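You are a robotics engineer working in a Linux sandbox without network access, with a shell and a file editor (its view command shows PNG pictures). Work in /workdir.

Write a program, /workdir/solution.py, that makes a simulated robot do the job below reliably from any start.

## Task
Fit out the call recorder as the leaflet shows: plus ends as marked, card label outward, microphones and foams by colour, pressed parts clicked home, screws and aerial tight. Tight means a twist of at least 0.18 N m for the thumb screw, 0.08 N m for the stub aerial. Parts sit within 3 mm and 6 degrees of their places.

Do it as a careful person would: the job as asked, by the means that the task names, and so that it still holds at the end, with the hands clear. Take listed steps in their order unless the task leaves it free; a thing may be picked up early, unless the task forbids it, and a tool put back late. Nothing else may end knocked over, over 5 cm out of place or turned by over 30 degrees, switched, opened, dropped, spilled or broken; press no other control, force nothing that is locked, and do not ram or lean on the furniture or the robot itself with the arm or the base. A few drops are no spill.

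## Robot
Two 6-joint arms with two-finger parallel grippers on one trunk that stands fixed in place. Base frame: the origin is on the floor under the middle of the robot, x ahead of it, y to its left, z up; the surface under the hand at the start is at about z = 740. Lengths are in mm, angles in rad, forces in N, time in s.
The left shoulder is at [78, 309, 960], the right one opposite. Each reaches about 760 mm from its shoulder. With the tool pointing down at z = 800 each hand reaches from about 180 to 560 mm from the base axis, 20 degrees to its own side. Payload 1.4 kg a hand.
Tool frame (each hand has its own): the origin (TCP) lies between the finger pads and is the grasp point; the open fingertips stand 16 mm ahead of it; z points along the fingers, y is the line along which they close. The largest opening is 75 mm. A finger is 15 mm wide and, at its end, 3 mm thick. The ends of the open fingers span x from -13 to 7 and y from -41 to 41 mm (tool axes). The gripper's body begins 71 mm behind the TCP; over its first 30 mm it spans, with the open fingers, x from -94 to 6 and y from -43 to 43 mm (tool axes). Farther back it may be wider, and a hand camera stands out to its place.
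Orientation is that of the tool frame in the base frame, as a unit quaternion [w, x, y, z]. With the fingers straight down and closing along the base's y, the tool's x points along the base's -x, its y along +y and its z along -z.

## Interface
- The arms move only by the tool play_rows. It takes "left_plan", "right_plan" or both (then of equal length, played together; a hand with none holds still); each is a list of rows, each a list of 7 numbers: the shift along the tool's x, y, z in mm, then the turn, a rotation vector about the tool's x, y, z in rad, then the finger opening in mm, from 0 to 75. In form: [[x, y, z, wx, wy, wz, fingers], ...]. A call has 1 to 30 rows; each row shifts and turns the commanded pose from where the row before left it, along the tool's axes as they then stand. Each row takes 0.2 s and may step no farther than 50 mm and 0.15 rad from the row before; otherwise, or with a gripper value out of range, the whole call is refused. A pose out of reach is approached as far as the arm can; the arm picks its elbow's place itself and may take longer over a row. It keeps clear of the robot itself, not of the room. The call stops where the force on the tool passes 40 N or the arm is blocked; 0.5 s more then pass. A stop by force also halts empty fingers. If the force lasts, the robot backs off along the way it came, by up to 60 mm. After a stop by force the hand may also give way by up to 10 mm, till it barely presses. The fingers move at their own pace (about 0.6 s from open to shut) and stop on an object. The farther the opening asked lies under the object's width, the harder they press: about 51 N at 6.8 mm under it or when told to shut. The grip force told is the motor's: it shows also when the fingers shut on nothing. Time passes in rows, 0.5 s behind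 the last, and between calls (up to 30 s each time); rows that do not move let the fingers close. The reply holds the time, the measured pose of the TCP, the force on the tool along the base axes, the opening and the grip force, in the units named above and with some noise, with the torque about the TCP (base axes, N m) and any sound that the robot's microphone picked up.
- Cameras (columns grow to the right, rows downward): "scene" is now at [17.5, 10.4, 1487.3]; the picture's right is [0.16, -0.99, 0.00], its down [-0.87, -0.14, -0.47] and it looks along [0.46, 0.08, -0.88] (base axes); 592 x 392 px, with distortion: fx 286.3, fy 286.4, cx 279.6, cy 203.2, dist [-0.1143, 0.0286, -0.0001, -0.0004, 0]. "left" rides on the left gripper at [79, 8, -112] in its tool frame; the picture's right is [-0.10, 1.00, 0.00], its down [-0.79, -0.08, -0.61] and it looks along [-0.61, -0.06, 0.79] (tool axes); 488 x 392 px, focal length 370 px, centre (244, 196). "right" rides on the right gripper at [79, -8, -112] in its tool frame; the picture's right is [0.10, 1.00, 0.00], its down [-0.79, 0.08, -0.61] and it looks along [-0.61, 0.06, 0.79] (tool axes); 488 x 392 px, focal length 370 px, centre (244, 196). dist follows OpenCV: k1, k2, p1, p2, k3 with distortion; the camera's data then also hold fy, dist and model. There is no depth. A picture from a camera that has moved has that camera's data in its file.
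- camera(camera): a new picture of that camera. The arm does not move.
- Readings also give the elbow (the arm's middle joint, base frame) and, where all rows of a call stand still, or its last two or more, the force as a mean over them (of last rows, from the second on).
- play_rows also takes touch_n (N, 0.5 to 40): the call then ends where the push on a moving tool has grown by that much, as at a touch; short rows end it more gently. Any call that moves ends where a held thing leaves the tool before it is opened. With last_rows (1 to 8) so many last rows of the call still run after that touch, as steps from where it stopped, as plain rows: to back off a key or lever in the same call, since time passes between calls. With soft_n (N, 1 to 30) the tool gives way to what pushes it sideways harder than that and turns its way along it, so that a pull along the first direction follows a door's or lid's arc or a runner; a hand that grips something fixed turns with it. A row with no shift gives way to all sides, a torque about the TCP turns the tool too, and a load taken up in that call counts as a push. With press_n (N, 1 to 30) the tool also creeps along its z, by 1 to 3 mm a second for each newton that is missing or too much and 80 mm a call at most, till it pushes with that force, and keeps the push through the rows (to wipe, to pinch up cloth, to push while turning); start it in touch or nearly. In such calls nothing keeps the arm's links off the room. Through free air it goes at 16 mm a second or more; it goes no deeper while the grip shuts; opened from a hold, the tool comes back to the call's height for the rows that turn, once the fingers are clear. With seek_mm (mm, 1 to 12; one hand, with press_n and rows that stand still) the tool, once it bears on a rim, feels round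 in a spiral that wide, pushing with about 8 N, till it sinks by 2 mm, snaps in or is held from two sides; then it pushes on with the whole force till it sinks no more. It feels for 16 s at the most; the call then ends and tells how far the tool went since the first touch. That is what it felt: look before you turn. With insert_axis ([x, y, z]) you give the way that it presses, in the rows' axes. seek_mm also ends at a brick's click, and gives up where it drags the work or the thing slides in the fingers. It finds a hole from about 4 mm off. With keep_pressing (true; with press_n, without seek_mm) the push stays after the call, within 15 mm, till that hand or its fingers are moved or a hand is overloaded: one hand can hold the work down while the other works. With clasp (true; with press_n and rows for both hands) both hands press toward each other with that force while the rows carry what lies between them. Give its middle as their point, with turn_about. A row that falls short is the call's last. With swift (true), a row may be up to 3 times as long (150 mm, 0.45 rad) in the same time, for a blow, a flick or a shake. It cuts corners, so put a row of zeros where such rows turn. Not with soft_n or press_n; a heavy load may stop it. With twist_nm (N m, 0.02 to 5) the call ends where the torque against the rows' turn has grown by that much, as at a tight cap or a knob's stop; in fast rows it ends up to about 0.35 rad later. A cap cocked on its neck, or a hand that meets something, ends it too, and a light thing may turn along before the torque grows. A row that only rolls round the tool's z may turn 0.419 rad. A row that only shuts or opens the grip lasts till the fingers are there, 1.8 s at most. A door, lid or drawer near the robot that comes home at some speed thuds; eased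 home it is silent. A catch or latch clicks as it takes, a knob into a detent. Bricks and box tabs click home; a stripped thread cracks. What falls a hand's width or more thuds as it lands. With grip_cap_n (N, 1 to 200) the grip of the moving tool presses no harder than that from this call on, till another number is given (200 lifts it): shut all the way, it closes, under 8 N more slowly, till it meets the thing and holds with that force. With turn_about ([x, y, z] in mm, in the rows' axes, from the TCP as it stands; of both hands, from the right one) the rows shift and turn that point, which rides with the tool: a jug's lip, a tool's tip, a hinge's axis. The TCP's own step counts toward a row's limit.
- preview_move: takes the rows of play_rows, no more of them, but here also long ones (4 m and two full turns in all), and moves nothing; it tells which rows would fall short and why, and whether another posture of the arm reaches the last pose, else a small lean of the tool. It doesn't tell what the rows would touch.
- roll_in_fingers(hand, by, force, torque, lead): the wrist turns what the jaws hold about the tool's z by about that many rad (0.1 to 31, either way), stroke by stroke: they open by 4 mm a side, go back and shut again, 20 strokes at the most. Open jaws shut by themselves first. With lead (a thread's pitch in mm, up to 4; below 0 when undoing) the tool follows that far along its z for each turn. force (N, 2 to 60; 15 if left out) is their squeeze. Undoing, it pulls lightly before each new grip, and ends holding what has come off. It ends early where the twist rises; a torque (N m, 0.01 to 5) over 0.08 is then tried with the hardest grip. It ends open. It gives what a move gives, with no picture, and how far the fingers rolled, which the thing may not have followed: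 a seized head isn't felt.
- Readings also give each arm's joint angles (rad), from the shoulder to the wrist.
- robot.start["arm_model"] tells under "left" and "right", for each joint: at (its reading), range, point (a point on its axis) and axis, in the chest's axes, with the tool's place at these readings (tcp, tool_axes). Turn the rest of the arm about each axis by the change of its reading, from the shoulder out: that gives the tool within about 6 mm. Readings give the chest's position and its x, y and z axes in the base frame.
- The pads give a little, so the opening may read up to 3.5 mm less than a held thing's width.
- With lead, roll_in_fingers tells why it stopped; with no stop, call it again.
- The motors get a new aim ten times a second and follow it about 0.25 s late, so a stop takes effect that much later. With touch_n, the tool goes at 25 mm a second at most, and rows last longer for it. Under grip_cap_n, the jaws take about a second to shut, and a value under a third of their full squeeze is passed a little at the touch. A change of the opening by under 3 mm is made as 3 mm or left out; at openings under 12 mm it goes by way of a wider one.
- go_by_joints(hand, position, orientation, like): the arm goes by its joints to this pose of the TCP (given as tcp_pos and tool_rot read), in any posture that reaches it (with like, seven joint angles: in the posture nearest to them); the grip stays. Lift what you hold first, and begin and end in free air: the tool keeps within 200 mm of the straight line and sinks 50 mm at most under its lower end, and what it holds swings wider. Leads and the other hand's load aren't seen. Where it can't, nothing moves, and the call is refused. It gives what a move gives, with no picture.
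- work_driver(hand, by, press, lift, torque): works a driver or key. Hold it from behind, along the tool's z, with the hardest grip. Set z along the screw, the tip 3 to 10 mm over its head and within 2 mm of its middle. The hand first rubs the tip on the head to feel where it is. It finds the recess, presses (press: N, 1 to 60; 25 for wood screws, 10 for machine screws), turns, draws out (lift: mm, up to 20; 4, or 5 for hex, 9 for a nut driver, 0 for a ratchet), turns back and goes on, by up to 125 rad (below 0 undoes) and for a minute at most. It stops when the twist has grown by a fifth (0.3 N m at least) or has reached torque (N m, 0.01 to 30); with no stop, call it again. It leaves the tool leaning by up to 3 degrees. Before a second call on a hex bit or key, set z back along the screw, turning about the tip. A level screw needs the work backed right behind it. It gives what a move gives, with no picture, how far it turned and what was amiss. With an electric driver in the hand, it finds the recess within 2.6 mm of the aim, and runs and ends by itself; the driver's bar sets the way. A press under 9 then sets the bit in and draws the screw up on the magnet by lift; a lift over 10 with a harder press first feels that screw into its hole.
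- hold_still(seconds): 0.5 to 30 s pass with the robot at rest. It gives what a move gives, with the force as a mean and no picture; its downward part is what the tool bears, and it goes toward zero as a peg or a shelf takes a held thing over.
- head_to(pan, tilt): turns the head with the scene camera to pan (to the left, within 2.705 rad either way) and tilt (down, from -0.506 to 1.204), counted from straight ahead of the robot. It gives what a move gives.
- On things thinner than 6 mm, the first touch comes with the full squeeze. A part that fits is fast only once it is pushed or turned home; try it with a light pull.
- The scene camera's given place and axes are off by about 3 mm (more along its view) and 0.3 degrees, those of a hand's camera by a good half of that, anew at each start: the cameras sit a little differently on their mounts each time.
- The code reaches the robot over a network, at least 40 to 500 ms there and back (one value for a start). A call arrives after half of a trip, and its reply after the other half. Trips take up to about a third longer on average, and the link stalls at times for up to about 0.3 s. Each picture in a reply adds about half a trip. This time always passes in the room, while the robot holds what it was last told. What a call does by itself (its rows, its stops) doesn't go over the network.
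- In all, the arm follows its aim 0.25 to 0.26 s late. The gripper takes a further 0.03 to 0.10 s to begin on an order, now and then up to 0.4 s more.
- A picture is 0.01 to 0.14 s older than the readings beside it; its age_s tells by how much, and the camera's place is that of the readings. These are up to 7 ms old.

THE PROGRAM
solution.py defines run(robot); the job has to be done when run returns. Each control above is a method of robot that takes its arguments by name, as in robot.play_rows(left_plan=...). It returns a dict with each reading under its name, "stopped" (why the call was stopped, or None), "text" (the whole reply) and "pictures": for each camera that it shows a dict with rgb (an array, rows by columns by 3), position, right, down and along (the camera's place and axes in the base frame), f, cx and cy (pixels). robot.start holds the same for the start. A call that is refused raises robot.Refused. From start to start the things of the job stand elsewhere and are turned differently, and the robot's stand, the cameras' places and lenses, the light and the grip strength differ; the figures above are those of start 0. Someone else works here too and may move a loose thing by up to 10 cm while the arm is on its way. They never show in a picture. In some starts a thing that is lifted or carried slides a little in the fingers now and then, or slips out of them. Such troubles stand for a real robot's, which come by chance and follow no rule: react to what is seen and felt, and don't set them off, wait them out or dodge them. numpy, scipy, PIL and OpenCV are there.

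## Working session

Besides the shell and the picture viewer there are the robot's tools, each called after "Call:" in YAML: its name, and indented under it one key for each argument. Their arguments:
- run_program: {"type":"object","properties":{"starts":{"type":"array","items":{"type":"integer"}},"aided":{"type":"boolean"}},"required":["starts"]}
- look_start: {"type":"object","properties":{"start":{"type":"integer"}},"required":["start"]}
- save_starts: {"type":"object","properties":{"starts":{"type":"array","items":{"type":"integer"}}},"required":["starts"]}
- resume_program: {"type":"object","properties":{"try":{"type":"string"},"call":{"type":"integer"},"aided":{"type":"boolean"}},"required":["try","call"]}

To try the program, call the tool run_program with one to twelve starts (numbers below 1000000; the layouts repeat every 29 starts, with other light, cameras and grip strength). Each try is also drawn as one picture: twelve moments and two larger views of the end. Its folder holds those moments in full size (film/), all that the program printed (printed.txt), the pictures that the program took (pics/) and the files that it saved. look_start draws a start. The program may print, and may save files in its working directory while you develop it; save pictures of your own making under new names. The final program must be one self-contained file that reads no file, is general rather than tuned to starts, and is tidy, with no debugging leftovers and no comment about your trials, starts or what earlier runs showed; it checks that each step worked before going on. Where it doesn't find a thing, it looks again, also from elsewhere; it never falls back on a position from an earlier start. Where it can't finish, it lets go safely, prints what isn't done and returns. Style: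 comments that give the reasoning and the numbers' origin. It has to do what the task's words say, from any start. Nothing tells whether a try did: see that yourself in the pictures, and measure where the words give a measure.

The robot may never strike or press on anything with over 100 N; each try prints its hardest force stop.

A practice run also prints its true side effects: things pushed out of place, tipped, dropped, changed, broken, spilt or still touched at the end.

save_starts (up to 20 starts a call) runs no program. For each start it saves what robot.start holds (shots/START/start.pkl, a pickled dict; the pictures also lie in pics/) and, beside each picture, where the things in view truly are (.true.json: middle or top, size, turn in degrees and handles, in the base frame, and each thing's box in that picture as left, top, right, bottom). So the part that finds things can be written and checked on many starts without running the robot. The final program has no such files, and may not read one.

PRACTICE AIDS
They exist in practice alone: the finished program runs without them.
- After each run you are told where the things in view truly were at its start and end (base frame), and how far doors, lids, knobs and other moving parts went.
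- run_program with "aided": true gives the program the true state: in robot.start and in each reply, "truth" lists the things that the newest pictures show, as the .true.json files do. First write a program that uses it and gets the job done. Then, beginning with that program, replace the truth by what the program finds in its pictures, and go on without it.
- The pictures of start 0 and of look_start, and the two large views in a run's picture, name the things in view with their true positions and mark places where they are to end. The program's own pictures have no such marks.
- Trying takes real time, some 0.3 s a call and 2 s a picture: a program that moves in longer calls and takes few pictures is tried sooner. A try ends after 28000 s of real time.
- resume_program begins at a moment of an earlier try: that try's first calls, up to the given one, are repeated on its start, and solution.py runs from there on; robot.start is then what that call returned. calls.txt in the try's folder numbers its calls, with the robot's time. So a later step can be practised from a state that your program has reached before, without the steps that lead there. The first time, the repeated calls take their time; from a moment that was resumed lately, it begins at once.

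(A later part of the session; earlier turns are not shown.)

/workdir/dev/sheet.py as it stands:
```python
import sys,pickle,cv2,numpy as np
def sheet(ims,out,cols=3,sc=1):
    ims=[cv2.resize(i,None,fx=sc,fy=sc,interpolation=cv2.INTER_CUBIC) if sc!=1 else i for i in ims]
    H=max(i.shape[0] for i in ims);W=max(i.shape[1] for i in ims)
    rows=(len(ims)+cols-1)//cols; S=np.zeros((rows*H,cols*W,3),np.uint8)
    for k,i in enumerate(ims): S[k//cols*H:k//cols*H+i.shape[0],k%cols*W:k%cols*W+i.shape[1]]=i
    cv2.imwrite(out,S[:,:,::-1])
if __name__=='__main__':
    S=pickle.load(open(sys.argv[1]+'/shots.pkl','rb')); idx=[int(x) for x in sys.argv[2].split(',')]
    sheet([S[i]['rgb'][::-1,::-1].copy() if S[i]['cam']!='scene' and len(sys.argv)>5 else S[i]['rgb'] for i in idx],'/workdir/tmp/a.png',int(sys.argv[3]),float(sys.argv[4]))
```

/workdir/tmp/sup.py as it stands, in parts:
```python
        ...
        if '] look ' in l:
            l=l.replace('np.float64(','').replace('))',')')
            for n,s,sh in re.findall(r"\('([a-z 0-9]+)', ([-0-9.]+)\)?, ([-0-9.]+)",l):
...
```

```bash
cd /workdir/dev; cat p6_plan.py; cat p2_models.py
```

```text
from p5_world import *

# ---------------------------------------------------------------- planning
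# The trunk's platform and the head's mast, as the head's camera shows them.
TRUNK = [slab((-200, 170), (-420, 420), (0, 895)), drum(70, (895, 1500))]
HOVER = 45.0        # a hand comes and goes straight down and up over this height
FINGERTIP = np.array([1.0, 0, 16])


class Grip:
    """The tool's pose on a thing, the thing's width there, and what speaks against it."""

    def __init__(self, pose, width, cost=0.0, fits=True):
        self.pose, self.width, self.cost = pose, width, cost
        self.fits = fits        # whether the thing can be fitted in this grip, or only moved
        # A thing that points at the hand's camera hides its own tip.
        self.cost += 6 * max(abs(unit(MOUNT["left"][:3, 3] * (1, 0, 1)) @ inv(pose)[:3, 2]) - 0.85, 0)


def grips(point, width, slants, depths=(7,), cost=0.0, across=(0,), fits=True):
    """Grips that close along y (turned by `across` about z) on a point, which then lies
    `depth` ahead of the TCP. The tool comes down -z, slanted about the closing line."""
    return [Grip(shift(point) @ turn(a * Z) @ turn(-np.radians(s) * Y) @ DOWN @ shift(1, 0, -d), width,
                 cost + 0.06 * (d - depths[0]), fits) for a in across for s in slants for d in depths]


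def both(*degrees):
    return sorted({s * d for d in degrees for s in (-1, 1)})


STEEP, ANY = both(0, 15, 30, 40), both(0, 15, 30, 45, 55, 65, 75, 90, 110, 130)
FLIPS = (0, np.pi)
GRIPS = {
    CELL: grips((0, 0, 24), 25.4, both(90, 75, 105, 60, 120, 50, 130), (9, 12))
    + grips((0, 0, 38), 25.4, both(0, 25, 40), fits=False) + grips((0, 0, 10), 25.4, both(180, 155, 140), fits=False)
    + [Grip(shift(0, 0, 24) @ turn(s * HALF * X) @ DOWN @ shift(1, 0, -9), 49, 1.0, False) for s in (-1, 1)],
    CARD: grips((0, 0, 25), 2, STEEP, (10,), across=FLIPS),
    DRIER: grips((0, 0, 22), 18.7, STEEP, (9,)) + grips((0, 0, 18), 18.7, both(45, 50), (11,))
    + grips((0, 0, 15), 18.7, both(65, 90, 115, 135), (11,), fits=False),
    SCREW: grips((0, 0, 39), 25.5, ANY, (8, 12)),
    AERIAL: grips((0, 0, 12), 20.8, ANY, (9, 12)),
    LID: grips((0, 0, 33), 14, both(0, 15), (10,), across=FLIPS)
    + [g for x in (-26, 0, 26) for g in grips((x, 0, 34), 14, both(30, 40, 47, 53), (10,), abs(x) / 30, FLIPS, False)]
    + grips((0, 0, 33), 70, STEEP, (10,), 1.5, (HALF, -HALF), False),
    CASE: [g for x in (-35, 35) for g in grips((x, 58.5, 28), 45, STEEP, (8,), across=FLIPS)]
    + [g for x in (-60, -20, 20, 60) for g in grips((x, -79.6, 20), 2.8, STEEP, (8,), 1.5, FLIPS)]
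    + [g for x in (-113.6, 113.6) for y in (-55, 12) for g in grips((x, y, 20), 2.8, STEEP, (8,), 2.0, (HALF, -HALF))]}
for colour in SOCKETS:
    GRIPS[MICROPHONES[colour]] = grips((0, 0, 22), 20.2, ANY, (9, 12)) + grips((0, 0, 48), 15.6, ANY, (9, 12), 0.3)
    GRIPS[FOAMS[colour]] = grips((0, 0, 22), 31.8, ANY, (6,))


class Stance:
    """One way for an arm to be at a thing in a grip."""

    def __init__(self, arm, grip, tool, swivel, cost):
        self.arm, self.grip, self.tool, self.swivel, self.cost = arm, grip, tool, swivel, cost
        self.opening = 75
        # It comes and goes upward, as far as the fingers' plane allows.
        self.up = unit(Z - tool[:3, 1] * tool[2, 1])

    def raised(self, height):
        return shift(self.up * height) @ self.tool


def solids_of(kind, pose):
    return [(pose @ local, half, is_round) for local, half, is_round in kind.solids]


def level(pose):
    """A round thing's pose, spun so that its y axis is level."""
    return pose if abs(pose[2, 2]) > 0.95 else frame(Z, pose[:3, 2], pose[:3, 3])


class Planner:
    """Chooses grips and ways that the arms can manage without touching anything."""

    def __init__(self, world):
        self.world = world
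        self.failed = []        # (body, tool's pose); a new try prefers another way

    def obstacles(self, but=(), arm=None, extra=()):
        """All that stands still; with `arm`, the other arm too."""
        solids = [solid for b in self.world.known(but) if not any(b.rides(a) for a in self.world.arms)
                  for solid in solids_of(b.kind, b.pose)]
        other = arm and self.world.other(arm)
        return Obstacles([*solids, *TRUNK, *extra], other and other.balls(other.q, self.riders(other)))

    def riders(self, arm):
        """The balls of a hand and of what it holds."""
        return np.vstack([hand_balls(max(arm.width, arm.grip))]
                         + [moved(b.local, b.kind.balls) for b in self.world.things if b.parent is arm])

    def stances(self, arm, body, pose, grip, obstacles, placing=False, swivels=(0,), strict=True):
        """The ways to hold a body at `pose` in this grip, best first. A lying thing swivels
        into line as the fingers close on it. Plans are made with `strict` margins, so
        that they can still be carried out when things turn out to lie a little differently."""
        kind, out = body.kind, []
        margin, least, skew = (0.09, 1.2, 0.5) if strict else (0.04, -1.0, 0.65)
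        count = kind.turns or 24
        pose = pose if kind.turns else level(pose)
        own = Obstacles(solids_of(kind, pose))
        pivot = apply(pose @ grip.pose, (-1, 0, 9))
        for swivel in swivels:
            there = about(pivot, np.r_[0, 0, 0, 0, 0, swivel]) @ pose
            if swivel and obstacles.clearance(moved(there, kind.balls) + (0, 0, 6, 0), table=False) < least - 0.7:
                continue
            for k in range(count):
                tool = there @ turn(2 * np.pi * k / count * Z) @ grip.pose
                if tool[2, 2] > -0.35 or abs(tool[2, 1]) > skew:
                    continue
                stance = Stance(arm, grip, tool, swivel, grip.cost + 3 * abs(swivel) + 3 * abs(tool[2, 1]))
                low, high = arm.solve(tool, margin), arm.solve(stance.raised(HOVER), margin)
                if low is None or high is None or (strict and own.clearance(moved(tool, PALM), table=False) < 4):
                    continue
                costs = []
                for spare in 30 * abs(swivel) + np.array([20, 13, 7]):
                    opening = min(grip.width + spare, 75)
                    room = self.room(arm, stance, low, opening, obstacles)
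                    if room > least:
                        costs.append((4 / max(room, 1) + max(1 - room, 0) + 8 / (opening - grip.width), opening))
                    if room > 5:
                        break
                if costs:
                    cost, stance.opening = min(costs)
                    stance.cost += cost + 0.12 / min(slack(low), slack(high), 0.5) + (2.5 if placing else 1) * (1 + tool[2, 2])
                    stance.cost += sum(max(3 - 6 * norm(gap(T, tool) * (0.005, 0.005, 0.005, 1, 1, 1)), 0)
                                       for b, T in self.failed if b is body)
                    out.append(stance)
        return sorted(out, key=lambda s: s.cost)

    def room(self, arm, stance, q, opening, obstacles):
        """The least gap round a hand on its way to a stance, 8 mm at most. The
        body and the links, whose shapes are rougher, need 4 mm more."""
        hand = hand_balls(opening)
        hand[-len(PALM):, 3] += 4
        room = min(obstacles.clearance(moved(stance.tool, hand), far=8), 8)
        if room > -1:
            balls = [moved(stance.raised(h), hand) for h in (8, 20, HOVER)] + [arm.balls(q, hand[:0])]
            room = min(room, obstacles.clearance(np.vstack(balls), far=8))
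        return room

    def takes(self, body, pose=None, arms=None):
        """For each arm and grip, the best stance to take a body from where it lies."""
        pose = body.pose if pose is None else pose
        obstacles, best = self.obstacles([body]), {}
        lying = not body.kind.turns and abs(pose[2, 2]) < 0.5
        for swivels in ((0,), (-0.25, 0.25), (-0.5, 0.5))[:3 if lying else 1]:
            for arm in arms or self.world.arms:
                for grip in GRIPS[body.kind]:
                    if (arm, grip) not in best:
                        for stance in self.stances(arm, body, pose, grip, obstacles, swivels=swivels)[:1]:
                            best[arm, grip] = stance
        return best

    def ways_out(self, body, obstacles):
        """Clear shifts on the table that bring a body nearer or give it more room, best first."""
        balls = moved(body.pose, body.kind.balls)

        def room(way):
            return obstacles.clearance(balls + np.r_[way, 0], far=20, table=False)

        def plight(way):
            far = min(norm((body.centre + way - arm.foot[:3, 3])[:2]) for arm in self.world.arms)
            return max(far - 610, 0) - (0.2 if body.kind.big else 2) * room(way) + 0.05 * norm(way)

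        least, ways = min(room(np.zeros(3)) - 0.5, 6), []
        for heading in circle(1, 0):
            for way in heading * np.arange(8, 90, 8)[:, None]:
                if room(way) < least or self.world.inside(body.centre + way) < 60:
                    break
                ways.append(way)
        ways.sort(key=plight)
        return [w for k, w in enumerate(ways) if all(unit(w) @ unit(v) < 0.99 for v in ways[:k])][:5]

    def rake(self, body):
        """A stance of the shut fingertips behind a body or, where they can't get
        there, on top of it; and the way to draw them. None if there is none."""
        obstacles, own, hand = self.obstacles([body]), Obstacles(solids_of(body.kind, body.pose)), hand_balls(0)
        heights = np.arange(apply(body.pose, body.kind.mesh.points)[:, 2].max() + 8, TABLE + 3, -2.0)
        behind, options = np.arange(-body.kind.size, min(body.kind.size, 40) + 40, 5.0), []
        for rank, way in enumerate(self.ways_out(body, obstacles)):
            tips = (body.centre * (1, 1, 0) - behind[:, None] * unit(way))[:, None] + heights[:, None] * Z
            for arm, tilt, spin in itertools.product(self.world.arms, (0, 0.4, 0.7, 0.9, 1.05, 1.2), both(0, HALF, 1.9)):
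                radial = turn(np.arctan2(*(body.centre - arm.foot[:3, 3])[1::-1]) * Z)
                R = radial @ turn(-tilt * Y) @ turn(spin * Z) @ DOWN @ shift(-FINGERTIP)
                if arm.solve(shift(tips[0, -1]) @ R) is None:
                    continue
                # How far down the hand gets at each point, and how deep it then hooks behind something.
                balls = np.pad(tips, ((0, 0), (0, 0), (0, 1)))[:, :, None] + moved(R, hand)
                free = (own.distances(balls.reshape(-1, 4), far=2).reshape(balls.shape[:3]) > 0).all(-1)
                lowest = np.maximum(np.cumprod(free, 1).sum(1) - 1, 0)
                on = own.distances((balls[np.arange(len(behind)), lowest] - (0, 0, 3, 0)).reshape(-1, 4), far=2, table=False)
                rest, on = heights[lowest], (on.reshape(len(behind), -1)[:, :len(FINGER) * 2] < 0).any(1)
                for k in range(3, len(behind)):
                    hook = rest[max(k - 8, 0):k].max() - rest[k]
                    if hook > 3 or (on[k - 3:k + 1].all() and rest[k - 3:k].min() >= rest[k]):
                        cost = 0.6 * rank - np.clip(hook, 0, 12) / 4 + 1.5 * tilt + 0.015 * behind[k] * (1 if hook > 3 else 0.3)
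                        options.append((cost, arm, shift(tips[k, lowest[k]]) @ R, way + unit(way) * 12))
        for cost, arm, tool, way in sorted(options, key=lambda o: o[0]):
            stance = Stance(arm, None, tool, 0, cost)
            stance.up = Z
            poses = [shift(way * t + Z * h) @ tool for t in (0, 0.3, 0.6, 1) for h in (0, 20, HOVER)]
            if all(q is not None and obstacles.clearance(arm.balls(q, hand), far=4, table=False) > 2
                   and obstacles.clearance(moved(T, PALM), far=8) > 6 for T in poses for q in [arm.solve(T, 0.08)]):
                return stance, way
        return None

    def route(self, arm, goal, room):
        """Joint angles to `goal` that keep `room` mm from everything; None if there is no way."""
        start, obstacles, hand = arm.q, self.obstacles(arm=arm), self.riders(arm)

        def gap_at(q):
            return obstacles.clearance(arm.balls(q, hand), far=room + 1)

        def lifted(q, height, draw):
            T = arm.frames(q)[-1]
            inward = unit((arm.foot[:3, 3] - T[:3, 3]) * (1, 1, 0))
            up = arm.solve(shift(Z * height + inward * draw) @ T, 0.03) if height else q
            return np.clip(q - (0, height / 450, 0, 0, 0, 0), LOW + 0.05, HIGH - 0.05) if up is None else up

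        # Near its ends the way may be as tight as the ends are.
        ends = [(q, min(gap_at(q) - 1.5, room)) for q in (start, goal)]
        for a, b, draw in ((0, 0, 0), (50, 0, 0), (0, 50, 0), (50, 50, 0), (110, 110, 0), (110, 110, 70), (190, 190, 70)):
            corners = [start, lifted(start, a, draw), lifted(goal, b, draw), goal]
            path = []
            for p, q in zip(corners, corners[1:]):
                n = int(np.ceil(np.abs((q - p) * (1.3, 1.3, 1.3, 1, 1, 0.5)).max() / 0.05))
                path += [p + (q - p) * (k + 1) / n for k in range(n)]
            if all(gap_at(q) >= min(least + 60 * norm(q - end) for end, least in ends + [(q, room)]) for q in path):
                return path[::-2][::-1] or [goal]
        return None
from p1_math import *

# ------------------------------------------------------------------ models
# Sizes were measured from pictures of the parts, and colours are as they look
# from above once the table's is scaled to MAT's. Each thing's z axis points up as it
# stands or is fitted, from its lowest point; a cell's runs from minus to plus.
TABLE = 740.0
MAT, GREEN, GREY, HOLE, BLACK, STEEL, BRASS, RED, YELLOW, ORANGE, BLUE, WHITE, WOOD, PAPER = range(14)
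PAINTS = np.float32([(180, 166, 136), (80, 84, 55), (106, 101, 89), (18, 17, 14), (46, 44, 40), (118, 113, 103),
                     (140, 100, 42), (145, 44, 35), (180, 142, 32), (165, 100, 45), (50, 58, 78), (215, 206, 192),
                     (187, 156, 109), (205, 195, 177)])

# Places in the case: x runs along the deck toward the yellow socket, y toward the deck.
FLOOR, RIM, DECK, LID_TOP = 7.0, 28.0, 40.0, 45.0
CRADLES = [(-56, 2), (-56, -44), (8, 2), (8, -44)]
SLOT, RING, STUD = (66, -46), (66, 2), (0, 60.3)
BOSSES = [(-102.2, -21), (102.2, -21)]
SOCKETS = {"red": (-85, 60.3), "yellow": (85, 60.3)}
HOLDER = shift(-78, -35, 8.6)       # where the card stands on the board


def slab(xs, ys, zs):
    """A box for the collision test."""
    low, high = np.sort([xs, ys, zs], 1).T
    return shift((low + high) / 2), (high - low) / 2, False


def drum(radius, zs, centre=(0, 0)):
    """An upright cylinder for the collision test."""
    return shift(*centre, np.mean(zs)), np.array([radius, radius, (zs[1] - zs[0]) / 2]), True


class Kind:
    """A sort of thing: how it looks, the room it takes and how it can rest.
    A rest is (tilt of its axis, height of its middle over what it rests on)."""

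    def __init__(self, mesh, solids, rests=((0, None),), turns=1, weight=0.0):
        self.mesh, self.solids, self.weight = mesh, solids, weight      # the weight in N, where it matters
        self.dented = None          # a soft thing's mesh in a grip
        self.turns = turns          # how often it looks the same in a full turn; 0 if round
        self.length = mesh.points[:, 2].max()
        self.middle = np.array([0, 0, self.length / 2])
        self.size = np.linalg.norm(mesh.points - self.middle, axis=1).max()
        self.big = self.size > 100
        self.rests = [(tilt, self.length / 2 if height is None else height) for tilt, height in rests]
        self.tilts = [tilt for tilt, height in rests if tilt or height is None]       # those on a bare top
        self.dots = mesh.dots(self.size / (9 if self.big else 6.5))
        balls = []
        for pose, half, is_round in solids:
            r = min(half.min(), 14)
            lines = [np.linspace(r - h, h - r, int((h - r) / max(r, 8) + 1.8)) for h in half]
            points = np.stack(np.meshgrid(*lines), -1).reshape(-1, 3)
            if is_round:
                points = points[np.hypot(*points[:, :2].T) <= half[0] - r + 0.01] if r == half[0] else \
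                    np.vstack([circle(half[0] - r, (0, 0, z), 8) for z in lines[2]])
            balls += [(*p, r) for p in apply(pose, points)]
        self.balls = np.array(balls)


def make_case():
    m = Mesh()
    m.box((-115, 115), (39.7, 81), (2.6, DECK), GREEN)
    m.loft([[(d - 115, d - 81, z), (115 - d, d - 81, z), (115 - d, 38.8 - d, z), (d - 115, 38.8 - d, z)]
            for d, z in ((0, 2.6), (0, RIM), (2.8, RIM), (2.8, FLOOR))], [None, GREEN, GREEN, GREEN, GREY])
    m.lathe([(2.9, DECK), (2.9, 48)], [None, BRASS, BRASS], STUD)
    m.lathe([(12.9, FLOOR), (12.9, 15.3), (9.9, 15.3), (9.9, FLOOR + 0.1)], [None, BLACK, BLACK, BLACK, GREY], RING)
    m.box((51, 81), (-51.5, -40.5), (FLOOR, 19), GREY, sure=False)
    solids = [slab((-115, 115), (39.7, 81), (0, DECK)), slab((-115, 115), (-81, 39), (0, FLOOR)),
              slab((-115, 115), (-81, -78.2), (0, RIM)), slab((-115, 115), (36, 39), (0, RIM)),
              drum(3, (DECK, 49), STUD), drum(13, (FLOOR, 16), RING), slab((51, 81), (-51.5, -40.5), (FLOOR, 20))]
    for s, colour, boss, socket in zip((-1, 1), (RED, YELLOW), BOSSES, SOCKETS.values()):
        m.box((s * 92.15, s * 112.2), (-30.1, -11.9), (FLOOR, RIM + 0.3), GREEN)
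        m.face(circle(3.07, (*boss, RIM + 0.4)), HOLE)
        m.face(circle(14, (*socket, DECK + 0.1), 32), colour)
        m.face(circle(6.1, (*socket, DECK + 0.2)), HOLE)
        solids += [slab((s * 112, s * 115), (-81, 39), (0, RIM)), slab((s * 92, s * 113), (-30, -12), (0, RIM))]
    for x, y in CRADLES:
        m.patch((x + 1.2, x + 12.2), (y - 2, y + 2), FLOOR + 0.1, RED)
        m.patch((x + 4.7, x + 8.7), (y - 5.5, y + 5.5), FLOOR + 0.1, RED)
        for s in (-1, 1):
            m.box((x + s * 26, x + s * 29), (y - 7, y + 7), (FLOOR, 27.7), STEEL, sure=False)
            for t in (-1, 1):
                m.box((x + s * 16.85, x + s * 22.25), (y + t * 13.65, y + t * 15.65), (FLOOR, 21.1), BLACK)
            solids += [slab((x + s * 25, x + s * 29), (y - 7, y + 7), (FLOOR, 28)),
                       slab((x + s * 17, x + s * 22), (y - 15.6, y + 15.6), (FLOOR, 21))]
    return Kind(m.done(creases=True), solids, weight=8.5)


def make_lid():
    m = Mesh()
    m.box((-115, 115), (-59.9, 59.9), (6, 22.8), GREEN)       # it stands on four tabs, 6 mm high
    m.loft([[(d - 35, d - 7, z), (35 - d, d - 7, z), (35 - d, 7 - d, z), (d - 35, 7 - d, z)]
            for d, z in ((0.3, 22.8), (0.3, 39.3), (1.7, 41))], [None, BLACK, BLACK, BLACK])       # the handle
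    for x, _ in BOSSES:
        m.face(circle(3.5, (x, 0, 22.9)), HOLE)
    return Kind(m.done(creases=True), [slab((-115, 115), (-60, 60), (0, 23)), slab((-35, 35), (-7, 7), (23, 41))], weight=2.2)


def make_plank(length, width, height, fittings=()):
    m, boxes = Mesh(), [((-length, length), (-width, width), (0, height)), *fittings]
    for box in boxes:
        m.box(*box, WOOD, sure=box is boxes[0])
    return Kind(m.done(creases=True), [slab(*box) for box in boxes], turns=2)


def make_leaflet():
    """An A3 sheet on a stand, leaning back by 33 degrees. It is known by its three darkest pictures."""
    lean, m, dark = turn(0.57 * Y), Mesh(), Mesh()
    m.face(apply(lean, [(0, 210, 2), (0, -210, 2), (0, -210, 301), (0, 210, 301)]), PAPER)
    for corners in ([(-77, 14), (-173, 14), (-173, 81), (-77, 81)], [(69, 42), (3, 14), (-19, 53), (45, 76)],
                    [(190, 136), (128, 112), (111, 135), (172, 159)]):
        for mesh in (m, dark):
            mesh.face(apply(lean, [(-0.3, y, z) for y, z in corners]), GREEN)
    kind = Kind(m.done(), [(lean @ shift(20, 0, 150), np.array([25, 212, 158]), False)])
    kind.dots = dark.done().dots(8)
    return kind


def make_card():
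    m = Mesh()
    m.box((-11.95, 11.95), (-1, 1), (0, 32), BLUE)
    m.face([(-9.7, -1.1, 14.6), (9.7, -1.1, 14.6), (9.7, -1.1, 29.1), (-9.7, -1.1, 29.1)], WHITE)
    return Kind(m.done(), [slab((-12, 12), (-1.5, 1.5), (0, 32))])


def make_round(profile, colours, drums, rests, shiny=None):
    """A turned part. The edges of its shiny steel end are not relied on."""
    m = Mesh()
    m.lathe(profile, colours)
    if shiny:
        m.lathe(shiny, [STEEL] * len(shiny) + [None], sure=False)
    return Kind(m.done(), [drum(r, zs) for r, *zs in drums], rests, turns=0)


def make_microphone(colour):
    return make_round([(9.7, 12.2), (10.1, 12.6), (10.1, 31.4), (9.7, 31.8), (7.8, 31.8), (7.8, 63.5), (6.1, 65.2)],
                      [colour] * 5 + [BLACK] * 3, [(5, 0, 12), (10.5, 12, 32), (8, 32, 65)],
                      [(1.64, 10), (0, 20.6)], shiny=[(4, 0), (4.9, 1), (4.9, 12.2)])


def make_foam(colour):
    profile = [(13.5, 0), (15.9, 3), (15.9, 28.8), (13.2, 37)]
    kind = make_round(profile, [colour] * 5, [(16, 0, 38)], [(0, None), (1.57, 16)])
    kind.dented = Mesh()
    kind.dented.loft([circle(r, (0, 0, z)) * (1, 0.84, 1) for r, z in profile], [colour] * 5)
    kind.dented.done()
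    return kind


CASE, LID, LEAFLET, CARD = make_case(), make_lid(), make_leaflet(), make_card()
BLOCK = make_plank(120, 60.2, 30)
# The board has sixteen pegs and, at x = -78, the card's holder.
BOARD = make_plank(110, 65, 8.6, [((-93, -63), (-40, -30), (8.6, 21))] + [
    ((x - 3, x + 3), (y - 2, y + 2), (8.6, 13)) for x in (-23, 14, 51, 88) for y in (-46.7, -23.3, 23.3, 46.7)])
CELL = make_round([(10.8, 0), (12.7, 0), (12.7, 31.6), (12.7, 47.4), (12.5, 48.1), (10.8, 48.1)],
                  [STEEL, BLUE, BLUE, ORANGE, BLUE, BLUE, STEEL], [(13, 0, 48.5)], [(1.571, 13), (0, None)])
DRIER = make_round([(8.7, 0), (9.35, 0.7), (9.35, 9.1), (9.35, 20.9), (9.35, 29.3), (8.7, 30)],
                   [WHITE, WHITE, WHITE, ORANGE, WHITE, WHITE, WHITE], [(9.5, 0, 30)], [(0, None), (1.571, 9.5)])
SCREW = make_round([(11.4, 31.8), (12.75, 33.1), (12.75, 44.4), (11.4, 45.8)], [BLACK] * 5,
                   [(3, 0, 23), (6, 23, 32), (12.7, 32, 46)], [(1.571, 12.6), (1.26, 9), (0, 0)],
                   shiny=[(1.7, 0), (2.7, 1.5), (2.7, 23), (6, 23), (6, 31.8)])
AERIAL = make_round([(10.4, 0), (10.4, 4.7), (10.4, 20), (4.4, 27), (4.4, 60.2), (3.4, 68.3)],
                    [BRASS, BRASS] + [BLACK] * 5, [(10.5, 0, 23), (4.5, 23, 69)], [(0, None), (1.571, 10.5), (1.71, 7.5)])
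MICROPHONES = {"red": make_microphone(RED), "yellow": make_microphone(YELLOW)}
FOAMS = {"red": make_foam(RED), "yellow": make_foam(YELLOW)}

# A finger's sections: z, x of its far edge, y of its inner and outer faces. Its near face is at x = 6.2.
SECTIONS = np.array([(-61, -76, 3.1, 24.5), (-53.1, -66.5, 3.1, 25.25), (-10.6, -29.6, 0.97, 7.55),
                     (2.7, -16.8, 0, 5.17), (16.2, -4.65, 0.03, 2.8)])


def make_finger(s):
    m = Mesh()
    m.loft([[(x, s * a, z), (6.2, s * a, z), (6.2, s * b, z), (x, s * b, z)][::s] for z, x, a, b in SECTIONS], [BLACK] * 6)
    return m.done()


def make_cover(*box):
    m = Mesh()
    m.box(*box, BLACK, sure=False)
    return m.done()


FINGERS = {s: make_finger(s) for s in (-1, 1)}
RACK, BODY = make_cover((-12, 6.5), (-31, 31), (-72, -61)), make_cover((-92, 4), (-43, 43), (-105, -71))


def hand_meshes(side, opening):
    """The fingers, the rack that the hand's camera sees on the outer one, and the gripper's body."""
    return [*((FINGERS[s], shift(0, s * opening / 2, 0)) for s in (-1, 1)),
            (RACK, shift(0, side * (opening / 2 - 6), 0)), (BODY, np.eye(4))]
```

```bash
cd /workdir; cat dev/hx.py; grep -v "trim \|     move\|still?" runs/021_start30/log.txt | sed 's/np.float64//g' | awk -F'[][ ]' '$2>=996 && $2<=1035' | cut -c1-220
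```

```text
"""dev harness: logging, overlays, recording, state for resuming"""
import pickle,sys,os,time,traceback,io
import p8_job,p2_models,p6_plan
from p8_job import *
from tw import draw,truth_of,NAMES
np.set_printoptions(precision=2,suppress=True,linewidth=220)
class Rec:
    def __init__(s,robot): s.r=robot;s.start=robot.start;s.Refused=robot.Refused;s.n=0;s.t=robot.start.get('t',0);s.truth=robot.start.get('truth');s.last=''
    def __getattr__(s,name):
        def f(**k):
            s.n+=1;s.last=name;out=getattr(s.r,name)(**k);s.t=out.get('t',s.t)
            if out.get('truth'): s.truth=out['truth']
            for line in out.get('text','').split('\n'):
                if any(w in line.lower() for w in('sound','heard','click','thud','stopped','crack','out of reach')) and 'stopped: None' not in line: log('   >>',line[:200])
            return out
        return f
G={}
def log(*a):
    R=G['R'];a=list(a)
    for k,x in enumerate(a):
        if isinstance(x,View):
            os.makedirs('ov',exist_ok=True);name=f'ov/{R.n:04d}.jpg';a[k]=name
            cv2.imwrite(name,draw(G['w'],x,2)[:,:,::-1],[cv2.IMWRITE_JPEG_QUALITY,80])
            w=G['w'];pickle.dump(dict(raw=cv2.imencode('.png',np.clip(x.raw,0,255).astype(np.uint8))[1],gain=w.gains[x.carrier],f=x.f,centre=x.centre,pose=x.pose,cam=x.carrier.name,widths=[m.width for m in w.arms],mounts=[m.mount for m in w.arms],things={b.name:b.pose for b in w.known()},truth=R.truth),open(name[:-3]+'pkl','wb'))
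        elif isinstance(x,(float,np.floating)): a[k]=round(float(x),2)
    print(f'[{R.n} {R.t:.0f}]',*a,file=G['f'],flush=True)
KINDS=[CASE,LID,LEAFLET,CARD,BLOCK,BOARD,CELL,DRIER,SCREW,AERIAL,*MICROPHONES.values(),*FOAMS.values()]
class P(pickle.Pickler):
    def persistent_id(s,o):
        if isinstance(o,Rec): return 'R'
        if isinstance(o,Kind): return KINDS.index(o)
class U(pickle.Unpickler):
    def persistent_load(s,i): return G['R'] if i=='R' else KINDS[i]
def dump(job):
    os.makedirs('state',exist_ok=True)
    P(open(f"state/{G['R'].n:04d}.pkl",'wb')).dump(job)
def patch():
    for m in list(sys.modules.values()):
        if getattr(m,'__name__','').startswith('p') and getattr(m,'__file__','') and '/workdir/dev' in m.__file__ and hasattr(m,'log'):
            m.log=log;m.errs=errs;m.truth_line=truth_line;m.print=lambda *a:log('!!',*a)
    if not hasattr(Job,'_advance'):
        Job._advance=Job.advance;Job.advance=lambda s,p:(dump(s),log('advance',p.name),s._advance(p))[2]
def attach(robot,cls,state=None):
    R=G['R']=Rec(robot);G['f']=open('log.txt','w');patch()
    h=U(open(state,'rb')).load() if state else cls(R)
    G['w']=h.world;return h
def load(state):
    G['R']=Rec.__new__(Rec);G['R'].__dict__.update(n=0,t=0,truth=None);h=U(open(state,'rb')).load();G['w']=h.world;return h
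def errs(w,bodies=None):
    T=G['R'].truth or []
    return ' '.join(f"{b.name}:{(b.centre-t['centre']).round(1)}" for b in bodies or w.known() for t in [truth_of(b,T)] if t)
def truth_line(b):
    t=truth_of(b,G['R'].truth or [])
    return t and f"{t['centre']} yaw {t['yaw']} tilt {t['tilt']}"
def summary(h):
    print('t',round(G['R'].t),'calls',G['R'].n,'undone',[p.name for p in h.places if p.part is None])
[996 1833] look left [('case', 0.83, (0.46)), ('yellow microphone', 0.6, (1.0))] ov/0996.jpg
[996 1833] check yellow microphone True 2 True [0.03 0.15 0.02] [250.0, 91.0, 801.0] yaw 87.0 tilt 0 [310.0, 5.0, 764.0] yaw 90.0 tilt 0
[996 1833] advance red foam
[996 1833] ===== red foam red foam right 2.3 [ 0.01  0.   -1.  ] [382.0, -220.0, 790.0] yaw -65.0 tilt 0
[1000 1847] look right [('red foam', 0.79, (1.0))] ov/1000.jpg
[1003 1850] look right [('red foam', 0.78, (1.0))] ov/1003.jpg
[1009 1858] at grip 14 [ 0.34 -0.   -0.14  0.01 -0.01  0.01]
[1010 1859]    >> stopped in row 1 (right hand): the held thing left the tool; the commanded pose is now the measured one
[1010 1859] shut 23.7 2.8
[1011 1861] lifted [ 1.5  -0.12  0.56  0.01  0.   -0.  ]
[1011 1861] advance red foam
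[1014 1866] look right [('case', 0.83, (0.73)), ('red foam', 0.44, (0.66))] ov/1014.jpg
[1018 1871] look right [('case', 0.84, (0.64)), ('red foam', 0.44, (0.66))] ov/1018.jpg
[1018 1871] in hand [ 0.65 -0.36 -0.99 -0.   -0.01 -0.01] case:[ 4.3 -0.2 -0.2] red foam:[ 5.8 -0.5 -1.8]
[1021 1875] hop [-0.03 -0.54] -> [-3.11 -0.97 16.69] [-0.4, 0.2, 4.8] [1.26 1.08]
[1022 1877] glided [-2.   -0.7  -0.79] [0.2, -0.8, 6.3]
[1025 1882]    >> heard: thud, thud
[1028 1884] look right [('case', 0.85, (0.81)), ('red foam', 0.0, (1.0))] ov/1028.jpg
[1028 1884] check red foam False 0 False [ 2.6  -1.43  0.  ] [353.0, -327.0, 16.0] yaw 80.0 tilt 90 [310.0, 5.0, 764.0] yaw 90.0 tilt 0
[1028 1884] advance red foam
[1031 1889] lost red foam
[1031 1889] inspect right [251.72 -80.73 790.  ] doubt: ['leaflet', 'red foam'] ov/1031.jpg
[1034 1897] survey ov/1034.jpg
```

```bash
cd /workdir; cat dev/ov.py; python dev/ov.py 021_start30 1003,1014,1018,1028 2 0.75; sed -n 1015,1030p runs/021_start30/calls.txt | cut -c1-250
```

```text
"""usage: ov.py run n1,n2,.. [cols] [scale] [crop x0,y0,x1,y1 in 2x px]"""
import sys,cv2,glob,os
from sheet import sheet
run=glob.glob('/workdir/runs/'+sys.argv[1]+'*')[0];ims=[]
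have=[int(os.path.basename(p)[:4]) for p in glob.glob(run+'/ov/*.jpg')]
for n in sys.argv[2].split(','):
    n=min(have,key=lambda k:abs(k-int(n)))
    im=cv2.imread(f'{run}/ov/{n:04d}.jpg')[:,:,::-1].copy()
    if len(sys.argv)>5: a,b,c,d=map(int,sys.argv[5].split(','));im=im[b:d,a:c].copy()
    cv2.putText(im,str(n),(4,22),0,.8,(255,255,255),2);ims.append(im)
sheet(ims,'/workdir/tmp/a.png',int(sys.argv[3]) if len(sys.argv)>3 else 3,float(sys.argv[4]) if len(sys.argv)>4 else .6)
1015 1867.9 s play_rows
1016 1869.5 s play_rows
1017 1869.6 s camera
1018 1870.8 s hold_still
1019 1872.5 s play_rows
1020 1873.7 s play_rows
1021 1874.9 s play_rows
1022 1877.3 s play_rows
1023 1878.5 s play_rows
1024 1879.5 s play_rows
1025 1881.5 s play_rows
1026 1883.0 s play_rows
1027 1883.0 s camera
1028 1884.2 s hold_still
1029 1887.6 s play_rows
1030 1887.7 s camera
```

View /workdir/tmp/a.png

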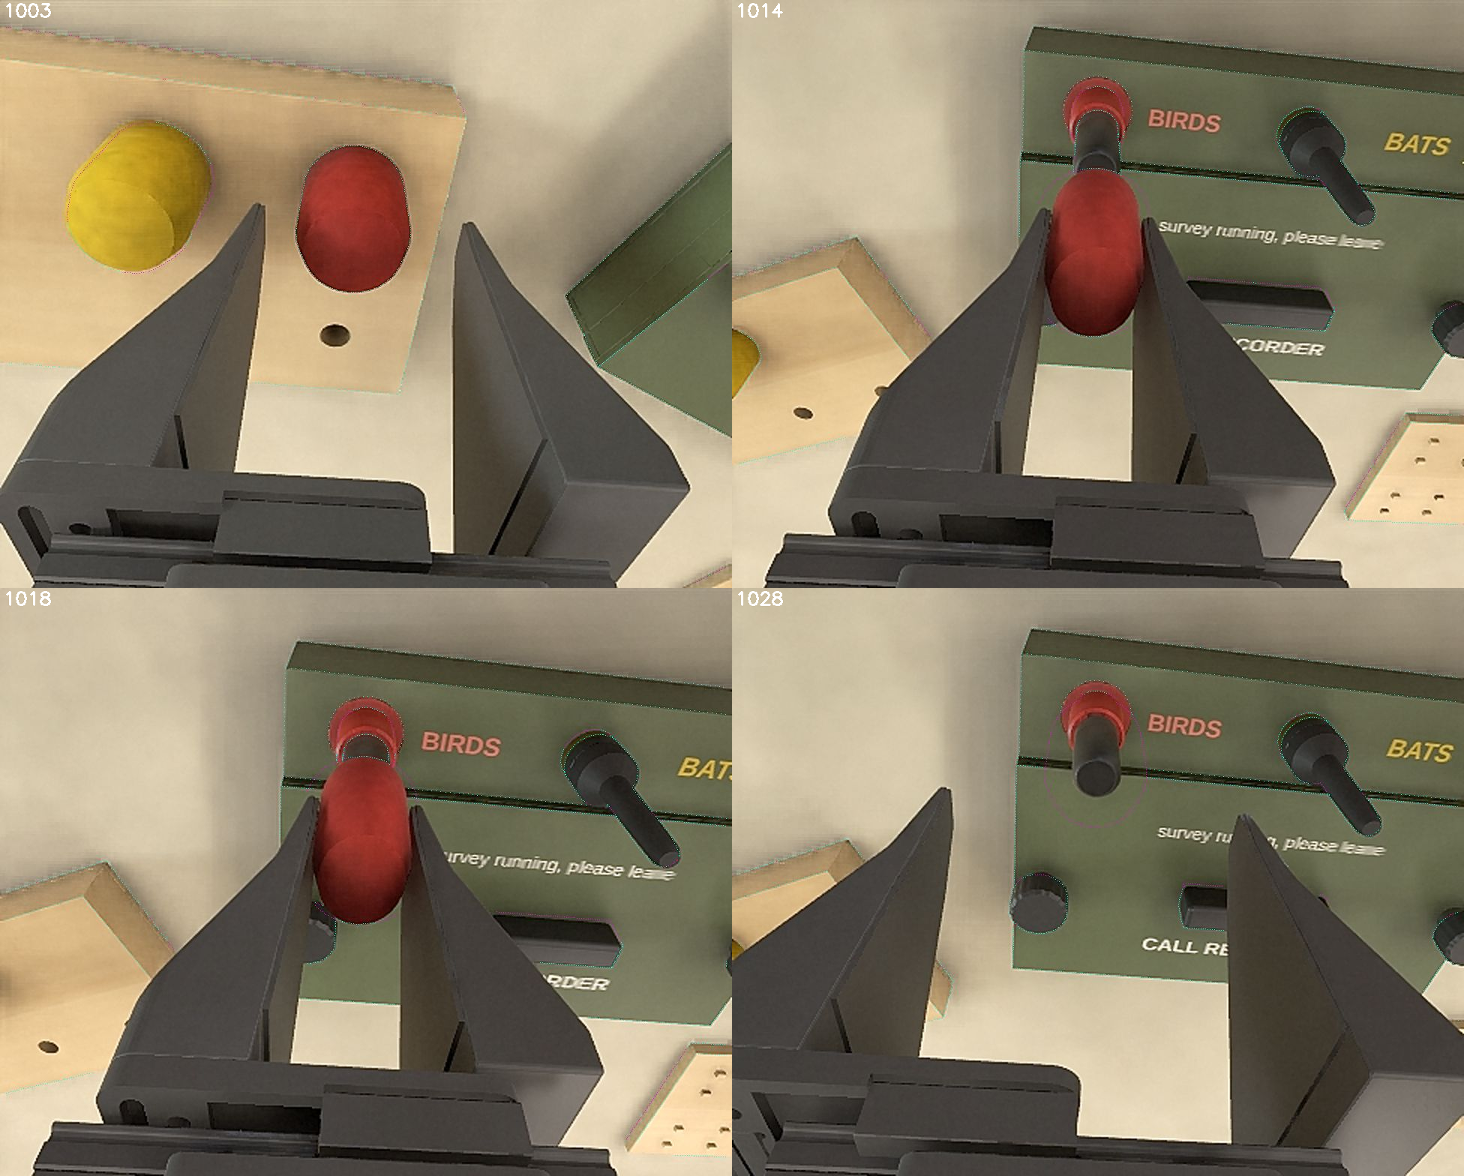

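```bash
cd /workdir; for r in 018_start30 018_start43 019_start30 019_start45 019_start55 020_start30 021_start45 021_start34; do echo "== $r"; awk '/=====.*foam/{p=1} p' runs/$r/log.txt | grep "=====\|shut\|hop\|glided\|check\|!!\|bear\|snap\|thud" | sed 's/np.float64//g' | cut -c1-170 | head -24; done
```

```text
== 018_start30
== 018_start43
== 019_start30
[200 370] ===== red foam red foam right 2.3 [ 0.01  0.   -1.  ] [382.0, -220.0, 790.0] yaw -65.0 tilt 0
[213 395] shut 27.0 1.2
[217 401] !! Trying again: the red foam or the case is not where it was
[222 408]    >> heard: thud, thud
[373 760] !! Trying again: no red foam or no case is to be seen
[376 763] !! Trying again: no red foam or no case is to be seen
[379 766] !! Trying again: no red foam or no case is to be seen
[382 769] !! Trying again: no red foam or no case is to be seen
[382 769] ===== yellow foam yellow foam right 2.4 [ 0.23 -0.09 -0.97] [407.0, -275.0, 790.0] yaw -65.0 tilt 0
[396 793] shut 24.1 2.2
[400 800] !! Trying again: the yellow foam or the case is not where it was
[405 807]    >> heard: thud, thud
[543 1105] !! Trying again: no yellow foam or no case is to be seen
[546 1108] !! Trying again: no yellow foam or no case is to be seen
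[549 1111] !! Trying again: no yellow foam or no case is to be seen
[552 1114] !! Trying again: no yellow foam or no case is to be seen
== 019_start45
[161 360] ===== red foam red foam right 3.1 [ 0.51 -0.07 -0.86] [471.0, -190.0, 790.0] yaw -92.0 tilt 0
[172 384] shut 28.1 0.3
[176 394] !! Trying again: there is no way for the arm
[180 399] !! Trying again: the red foam lies badly in the hand
[195 427] ===== red foam red foam left 2.4 [ 0. -0. -1.] [309.0, -127.0, 760.0] yaw -70.0 tilt 0
[211 463] shut 26.6 2.0
[225 490] hop [0.06 0.29] -> [-3.01 -0.75 26.9 ] [-1.2, -0.4, 1.4] [1.41 1.15]
[226 492] glided [-2.95 -0.96 22.51] [0.2, 0.2, 2.6]
[232 501] check red foam False 0 False [ 3.1  22.7   0.01] [327.0, 177.0, 767.0] yaw 15.0 tilt 136 [315.0, 121.0, 764.0] yaw -90.0 tilt 0
[237 508] ===== yellow foam yellow foam right 2.3 [ 0.   -0.03 -1.  ] [469.0, -250.0, 790.0] yaw -92.0 tilt 0
[249 535] shut 25.8 0.1
[253 544] !! Trying again: the yellow foam or the case is not where it was
[265 571] !! Trying again: the yellow foam is not where it was
[271 582] !! Trying again: the yellow foam is out of reach
[273 586] !! Trying again: the yellow foam is out of reach
[275 589] !! Trying again: the yellow foam is out of reach
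== 019_start55
[222 446] ===== red foam red foam right 2.4 [ 0.01  0.   -1.  ] [485.0, -231.0, 790.0] yaw -90.0 tilt 0
[231 463] shut 26.6 1.6
[243 481] hop [ 0.16 -0.42] -> [ 0.38  0.01 28.15] [-1.1, -1.0, 2.5] [1.57 1.25]
[244 483] glided [ 0.83  0.41 24.89] [1.2, 1.9, 0.2]
[250 490] check red foam False 0 True [ 3.77 20.04  0.01] [366.0, 30.0, 830.0] yaw 2.0 tilt 0 [306.0, -55.0, 764.0] yaw -90.0 tilt 0
[250 490] ===== red foam red foam left 2.4 [ 0.17 -0.19 -0.97] [366.0, 30.0, 830.0] yaw 2.0 tilt 0
[265 522] shut 26.6 1.7
[269 531] !! Trying again: the red foam or the case is not where it was
[277 541] ===== red foam red foam left 5.1 [-0.   -0.58 -0.81] [359.0, 36.0, 830.0] yaw 4.0 tilt 0
[280 547] !! Trying again: the red foam is not where it was
[294 578] !! Trying again: the red foam is not where it was
[299 594] ===== yellow foam yellow foam right 2.3 [-0.01 -0.05 -1.  ] [485.0, -291.0, 790.0] yaw -90.0 tilt 0
[310 621] shut 25.9 1.8
[314 629] !! Trying again: the yellow foam or the case is not where it was
[370 749] !! Trying again: stopped in row 3 (right hand): the force on the tool passed its limit at 40 N (the readings are from after the stop); the commanded pose is now
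[374 754] !! Trying again: stopped in row 3 (right hand): the force on the tool passed its limit at 56 N (the readings are from after the stop); the commanded pose is now
[378 759] !! Trying again: stopped in row 3 (right hand): the force on the tool passed its limit at 58 N (the readings are from after the stop); the commanded pose is now
[384 767] !! Trying again: stopped in row 5 (right hand): the force on the tool passed its limit at 71 N (the readings are from after the stop); the commanded pose is now
== 020_start30
== 021_start45
[1357 2785] ===== red foam red foam right 2.9 [ 0.51 -0.03 -0.86] [471.0, -190.0, 790.0] yaw -92.0 tilt 0
[1370 2809] shut 25.1 1.7
[1371 2810] !! Trying again: stopped in row 1 (right hand): the held thing left the tool; the commanded pose is now the measured one
[1384 2833] hop [-0.32  0.63] -> [-0.52  0.23 18.53] [-2.6, -2.8, 1.7] [1.3  1.55]
[1395 2850] hop [-0.81 -1.42] -> [-3.01 -4.46 18.86] [-3.3, -5.1, 1.2] [1.3  1.55]
[1399 2856] hop [1.65 1.13] -> [ 1.23  1.21 16.89] [-2.9, -4.7, 1.4] [1.3  1.55]
[1400 2859] glided [3.39 5.73 6.17] [-0.5, 0.2, 3.7]
[1401 2861] bear 6.0 [ -2.82  -4.62 -11.62] [-0.4, 0.7, 3.4] None None
[1408 2872] check red foam False 0 False [ 1.37 -9.89  0.02] [367.0, 206.0, 845.0] yaw -25.0 tilt 26 [310.0, 113.0, 764.0] yaw -90.0 tilt 0
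[1413 2889] ===== red foam red foam left 2.3 [-0.05 -0.14 -0.99] [367.0, 206.0, 845.0] yaw -25.0 tilt 26
[1416 2896] !! Trying again: the red foam is not where it was
[1421 2904] ===== red foam red foam left 2.3 [ 0.13 -0.26 -0.96] [367.0, 206.0, 845.0] yaw -25.0 tilt 26
[1424 2914] !! Trying again: the red foam is not where it was
[1429 2924] ===== red foam red foam left 2.8 [ 0.17 -0.38 -0.91] [367.0, 206.0, 845.0] yaw -25.0 tilt 26
[1445 2956] shut 25.1 2.3
[1446 2957] !! Trying again: stopped in row 1 (left hand): the held thing left the tool; the commanded pose is now the measured one
[1460 2980] hop [-0.18 -0.3 ] -> [-4.65  0.28 12.98] [-0.2, 0.0, 1.2] [1.16 1.14]
[1461 2982] glided [-2.78 -0.77 -2.97] [0.1, -0.9, 3.9]
[1467 2992] check red foam False 0 False [ 2.87 -3.15  0.  ] [319.0, 208.0, 801.0] yaw 133.0 tilt 90 [310.0, 113.0, 764.0] yaw -90.0 tilt 0
[1476 3013] ===== red foam red foam left 2.3 [-0.01 -0.02 -1.  ] [319.0, 208.0, 801.0] yaw 133.0 tilt 90
[1481 3030] !! Trying again: the red foam is not where it was
[1499 3064] shut 23.9 3.4
[1511 3088] ===== red foam red foam left 4.2 [ 0.28  0.27 -0.92] [322.0, -84.0, 756.0] yaw 134.0 tilt 90
[1523 3113] shut 25.1 1.6
== 021_start34
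[1965 3247] ===== red foam red foam right 2.4 [ 0.12  0.23 -0.97] [503.0, -126.0, 790.0] yaw -104.0 tilt 0
[1977 3264] shut 25.2 2.8
[1989 3282] hop [ 0.5  -0.11] -> [ 1.11  0.38 20.41] [-0.9, -1.1, 4.0] [1.51 1.09]
[1994 3288] hop [-0.76  0.16] -> [-1.64  0.25 19.88] [0.0, -1.7, 3.1] [1.51 1.09]
[2001 3297] hop [ 2.47 -0.32] -> [ 1.52 -1.08 20.18] [1.2, -0.7, 4.7] [1.51 1.09]
[2009 3306] hop [-2.12 -0.91] -> [-3.38 -1.97 18.07] [-3.8, -2.7, 2.4] [1.51 1.09]
[2010 3309] glided [-5.27  1.04  1.07] [2.2, 0.5, 9.0]
[2016 3315] check red foam False 0 False [ 5.69 -1.43  0.  ] [380.0, -20.0, 801.0] yaw 85.0 tilt 88 [354.0, -74.0, 764.0] yaw -90.0 tilt 0
[2021 3324] ===== red foam red foam left 4.7 [ 0.41 -0.04 -0.91] [380.0, -20.0, 801.0] yaw 85.0 tilt 88
[2043 3362] shut 24.7 4.0
[2057 3383] hop [ 0.19 -0.24] -> [-1.35 -1.78 20.51] [-0.5, 0.1, 2.9] [1.09 1.23]
[2062 3389] hop [-0.16  0.25] -> [-0.98 -1.34 20.59] [-0.8, 1.2, 3.6] [1.09 1.23]
[2069 3397] hop [0.45 1.76] -> [-1.35  0.41 20.53] [-1.4, -1.2, 3.8] [1.09 1.23]
[2075 3404] hop [ 0.35 -2.09] -> [-1.53 -3.25 21.03] [0.0, -0.2, 3.3] [1.09 1.23]
[2079 3409] hop [-2.91 -0.45] -> [-5.21 -2.05 22.26] [0.5, 0.6, 3.6] [1.09 1.23]
[2083 3414] hop [ 4.09 -0.27] -> [ 2.29 -1.47 22.03] [-1.2, 0.6, 3.2] [1.09 1.23]
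[2089 3421] hop [-2.66  4.14] -> [-5.    3.58 21.95] [-0.5, -0.1, 3.6] [1.09 1.23]
[2097 3430] hop [2.01 3.47] -> [-0.23  2.44 21.52] [0.6, -1.1, 2.6] [1.09 1.23]
[2102 3436] hop [-1.9  -4.14] -> [-3.32 -5.19 21.72] [-1.0, 0.0, 3.0] [1.09 1.23]
[2111 3447] hop [ 3.88 -3.73] -> [ 1.43 -4.93 21.91] [-1.2, 0.3, 4.3] [1.09 1.23]
[2116 3453] hop [-3.54  1.57] -> [-4.49  0.07 22.12] [-0.2, 0.5, 3.5] [1.09 1.23]
[2124 3463] hop [5.15 3.49] -> [ 3.86  2.08 22.4 ] [-0.8, 0.4, 4.0] [1.09 1.23]
[2125 3464] !! Trying again: the red foam did not find its way in
[2141 3484] hop [-0.53 -0.07] -> [-1.01 -1.23 19.59] [-0.2, 0.7, 4.2] [1.07 1.18]
```

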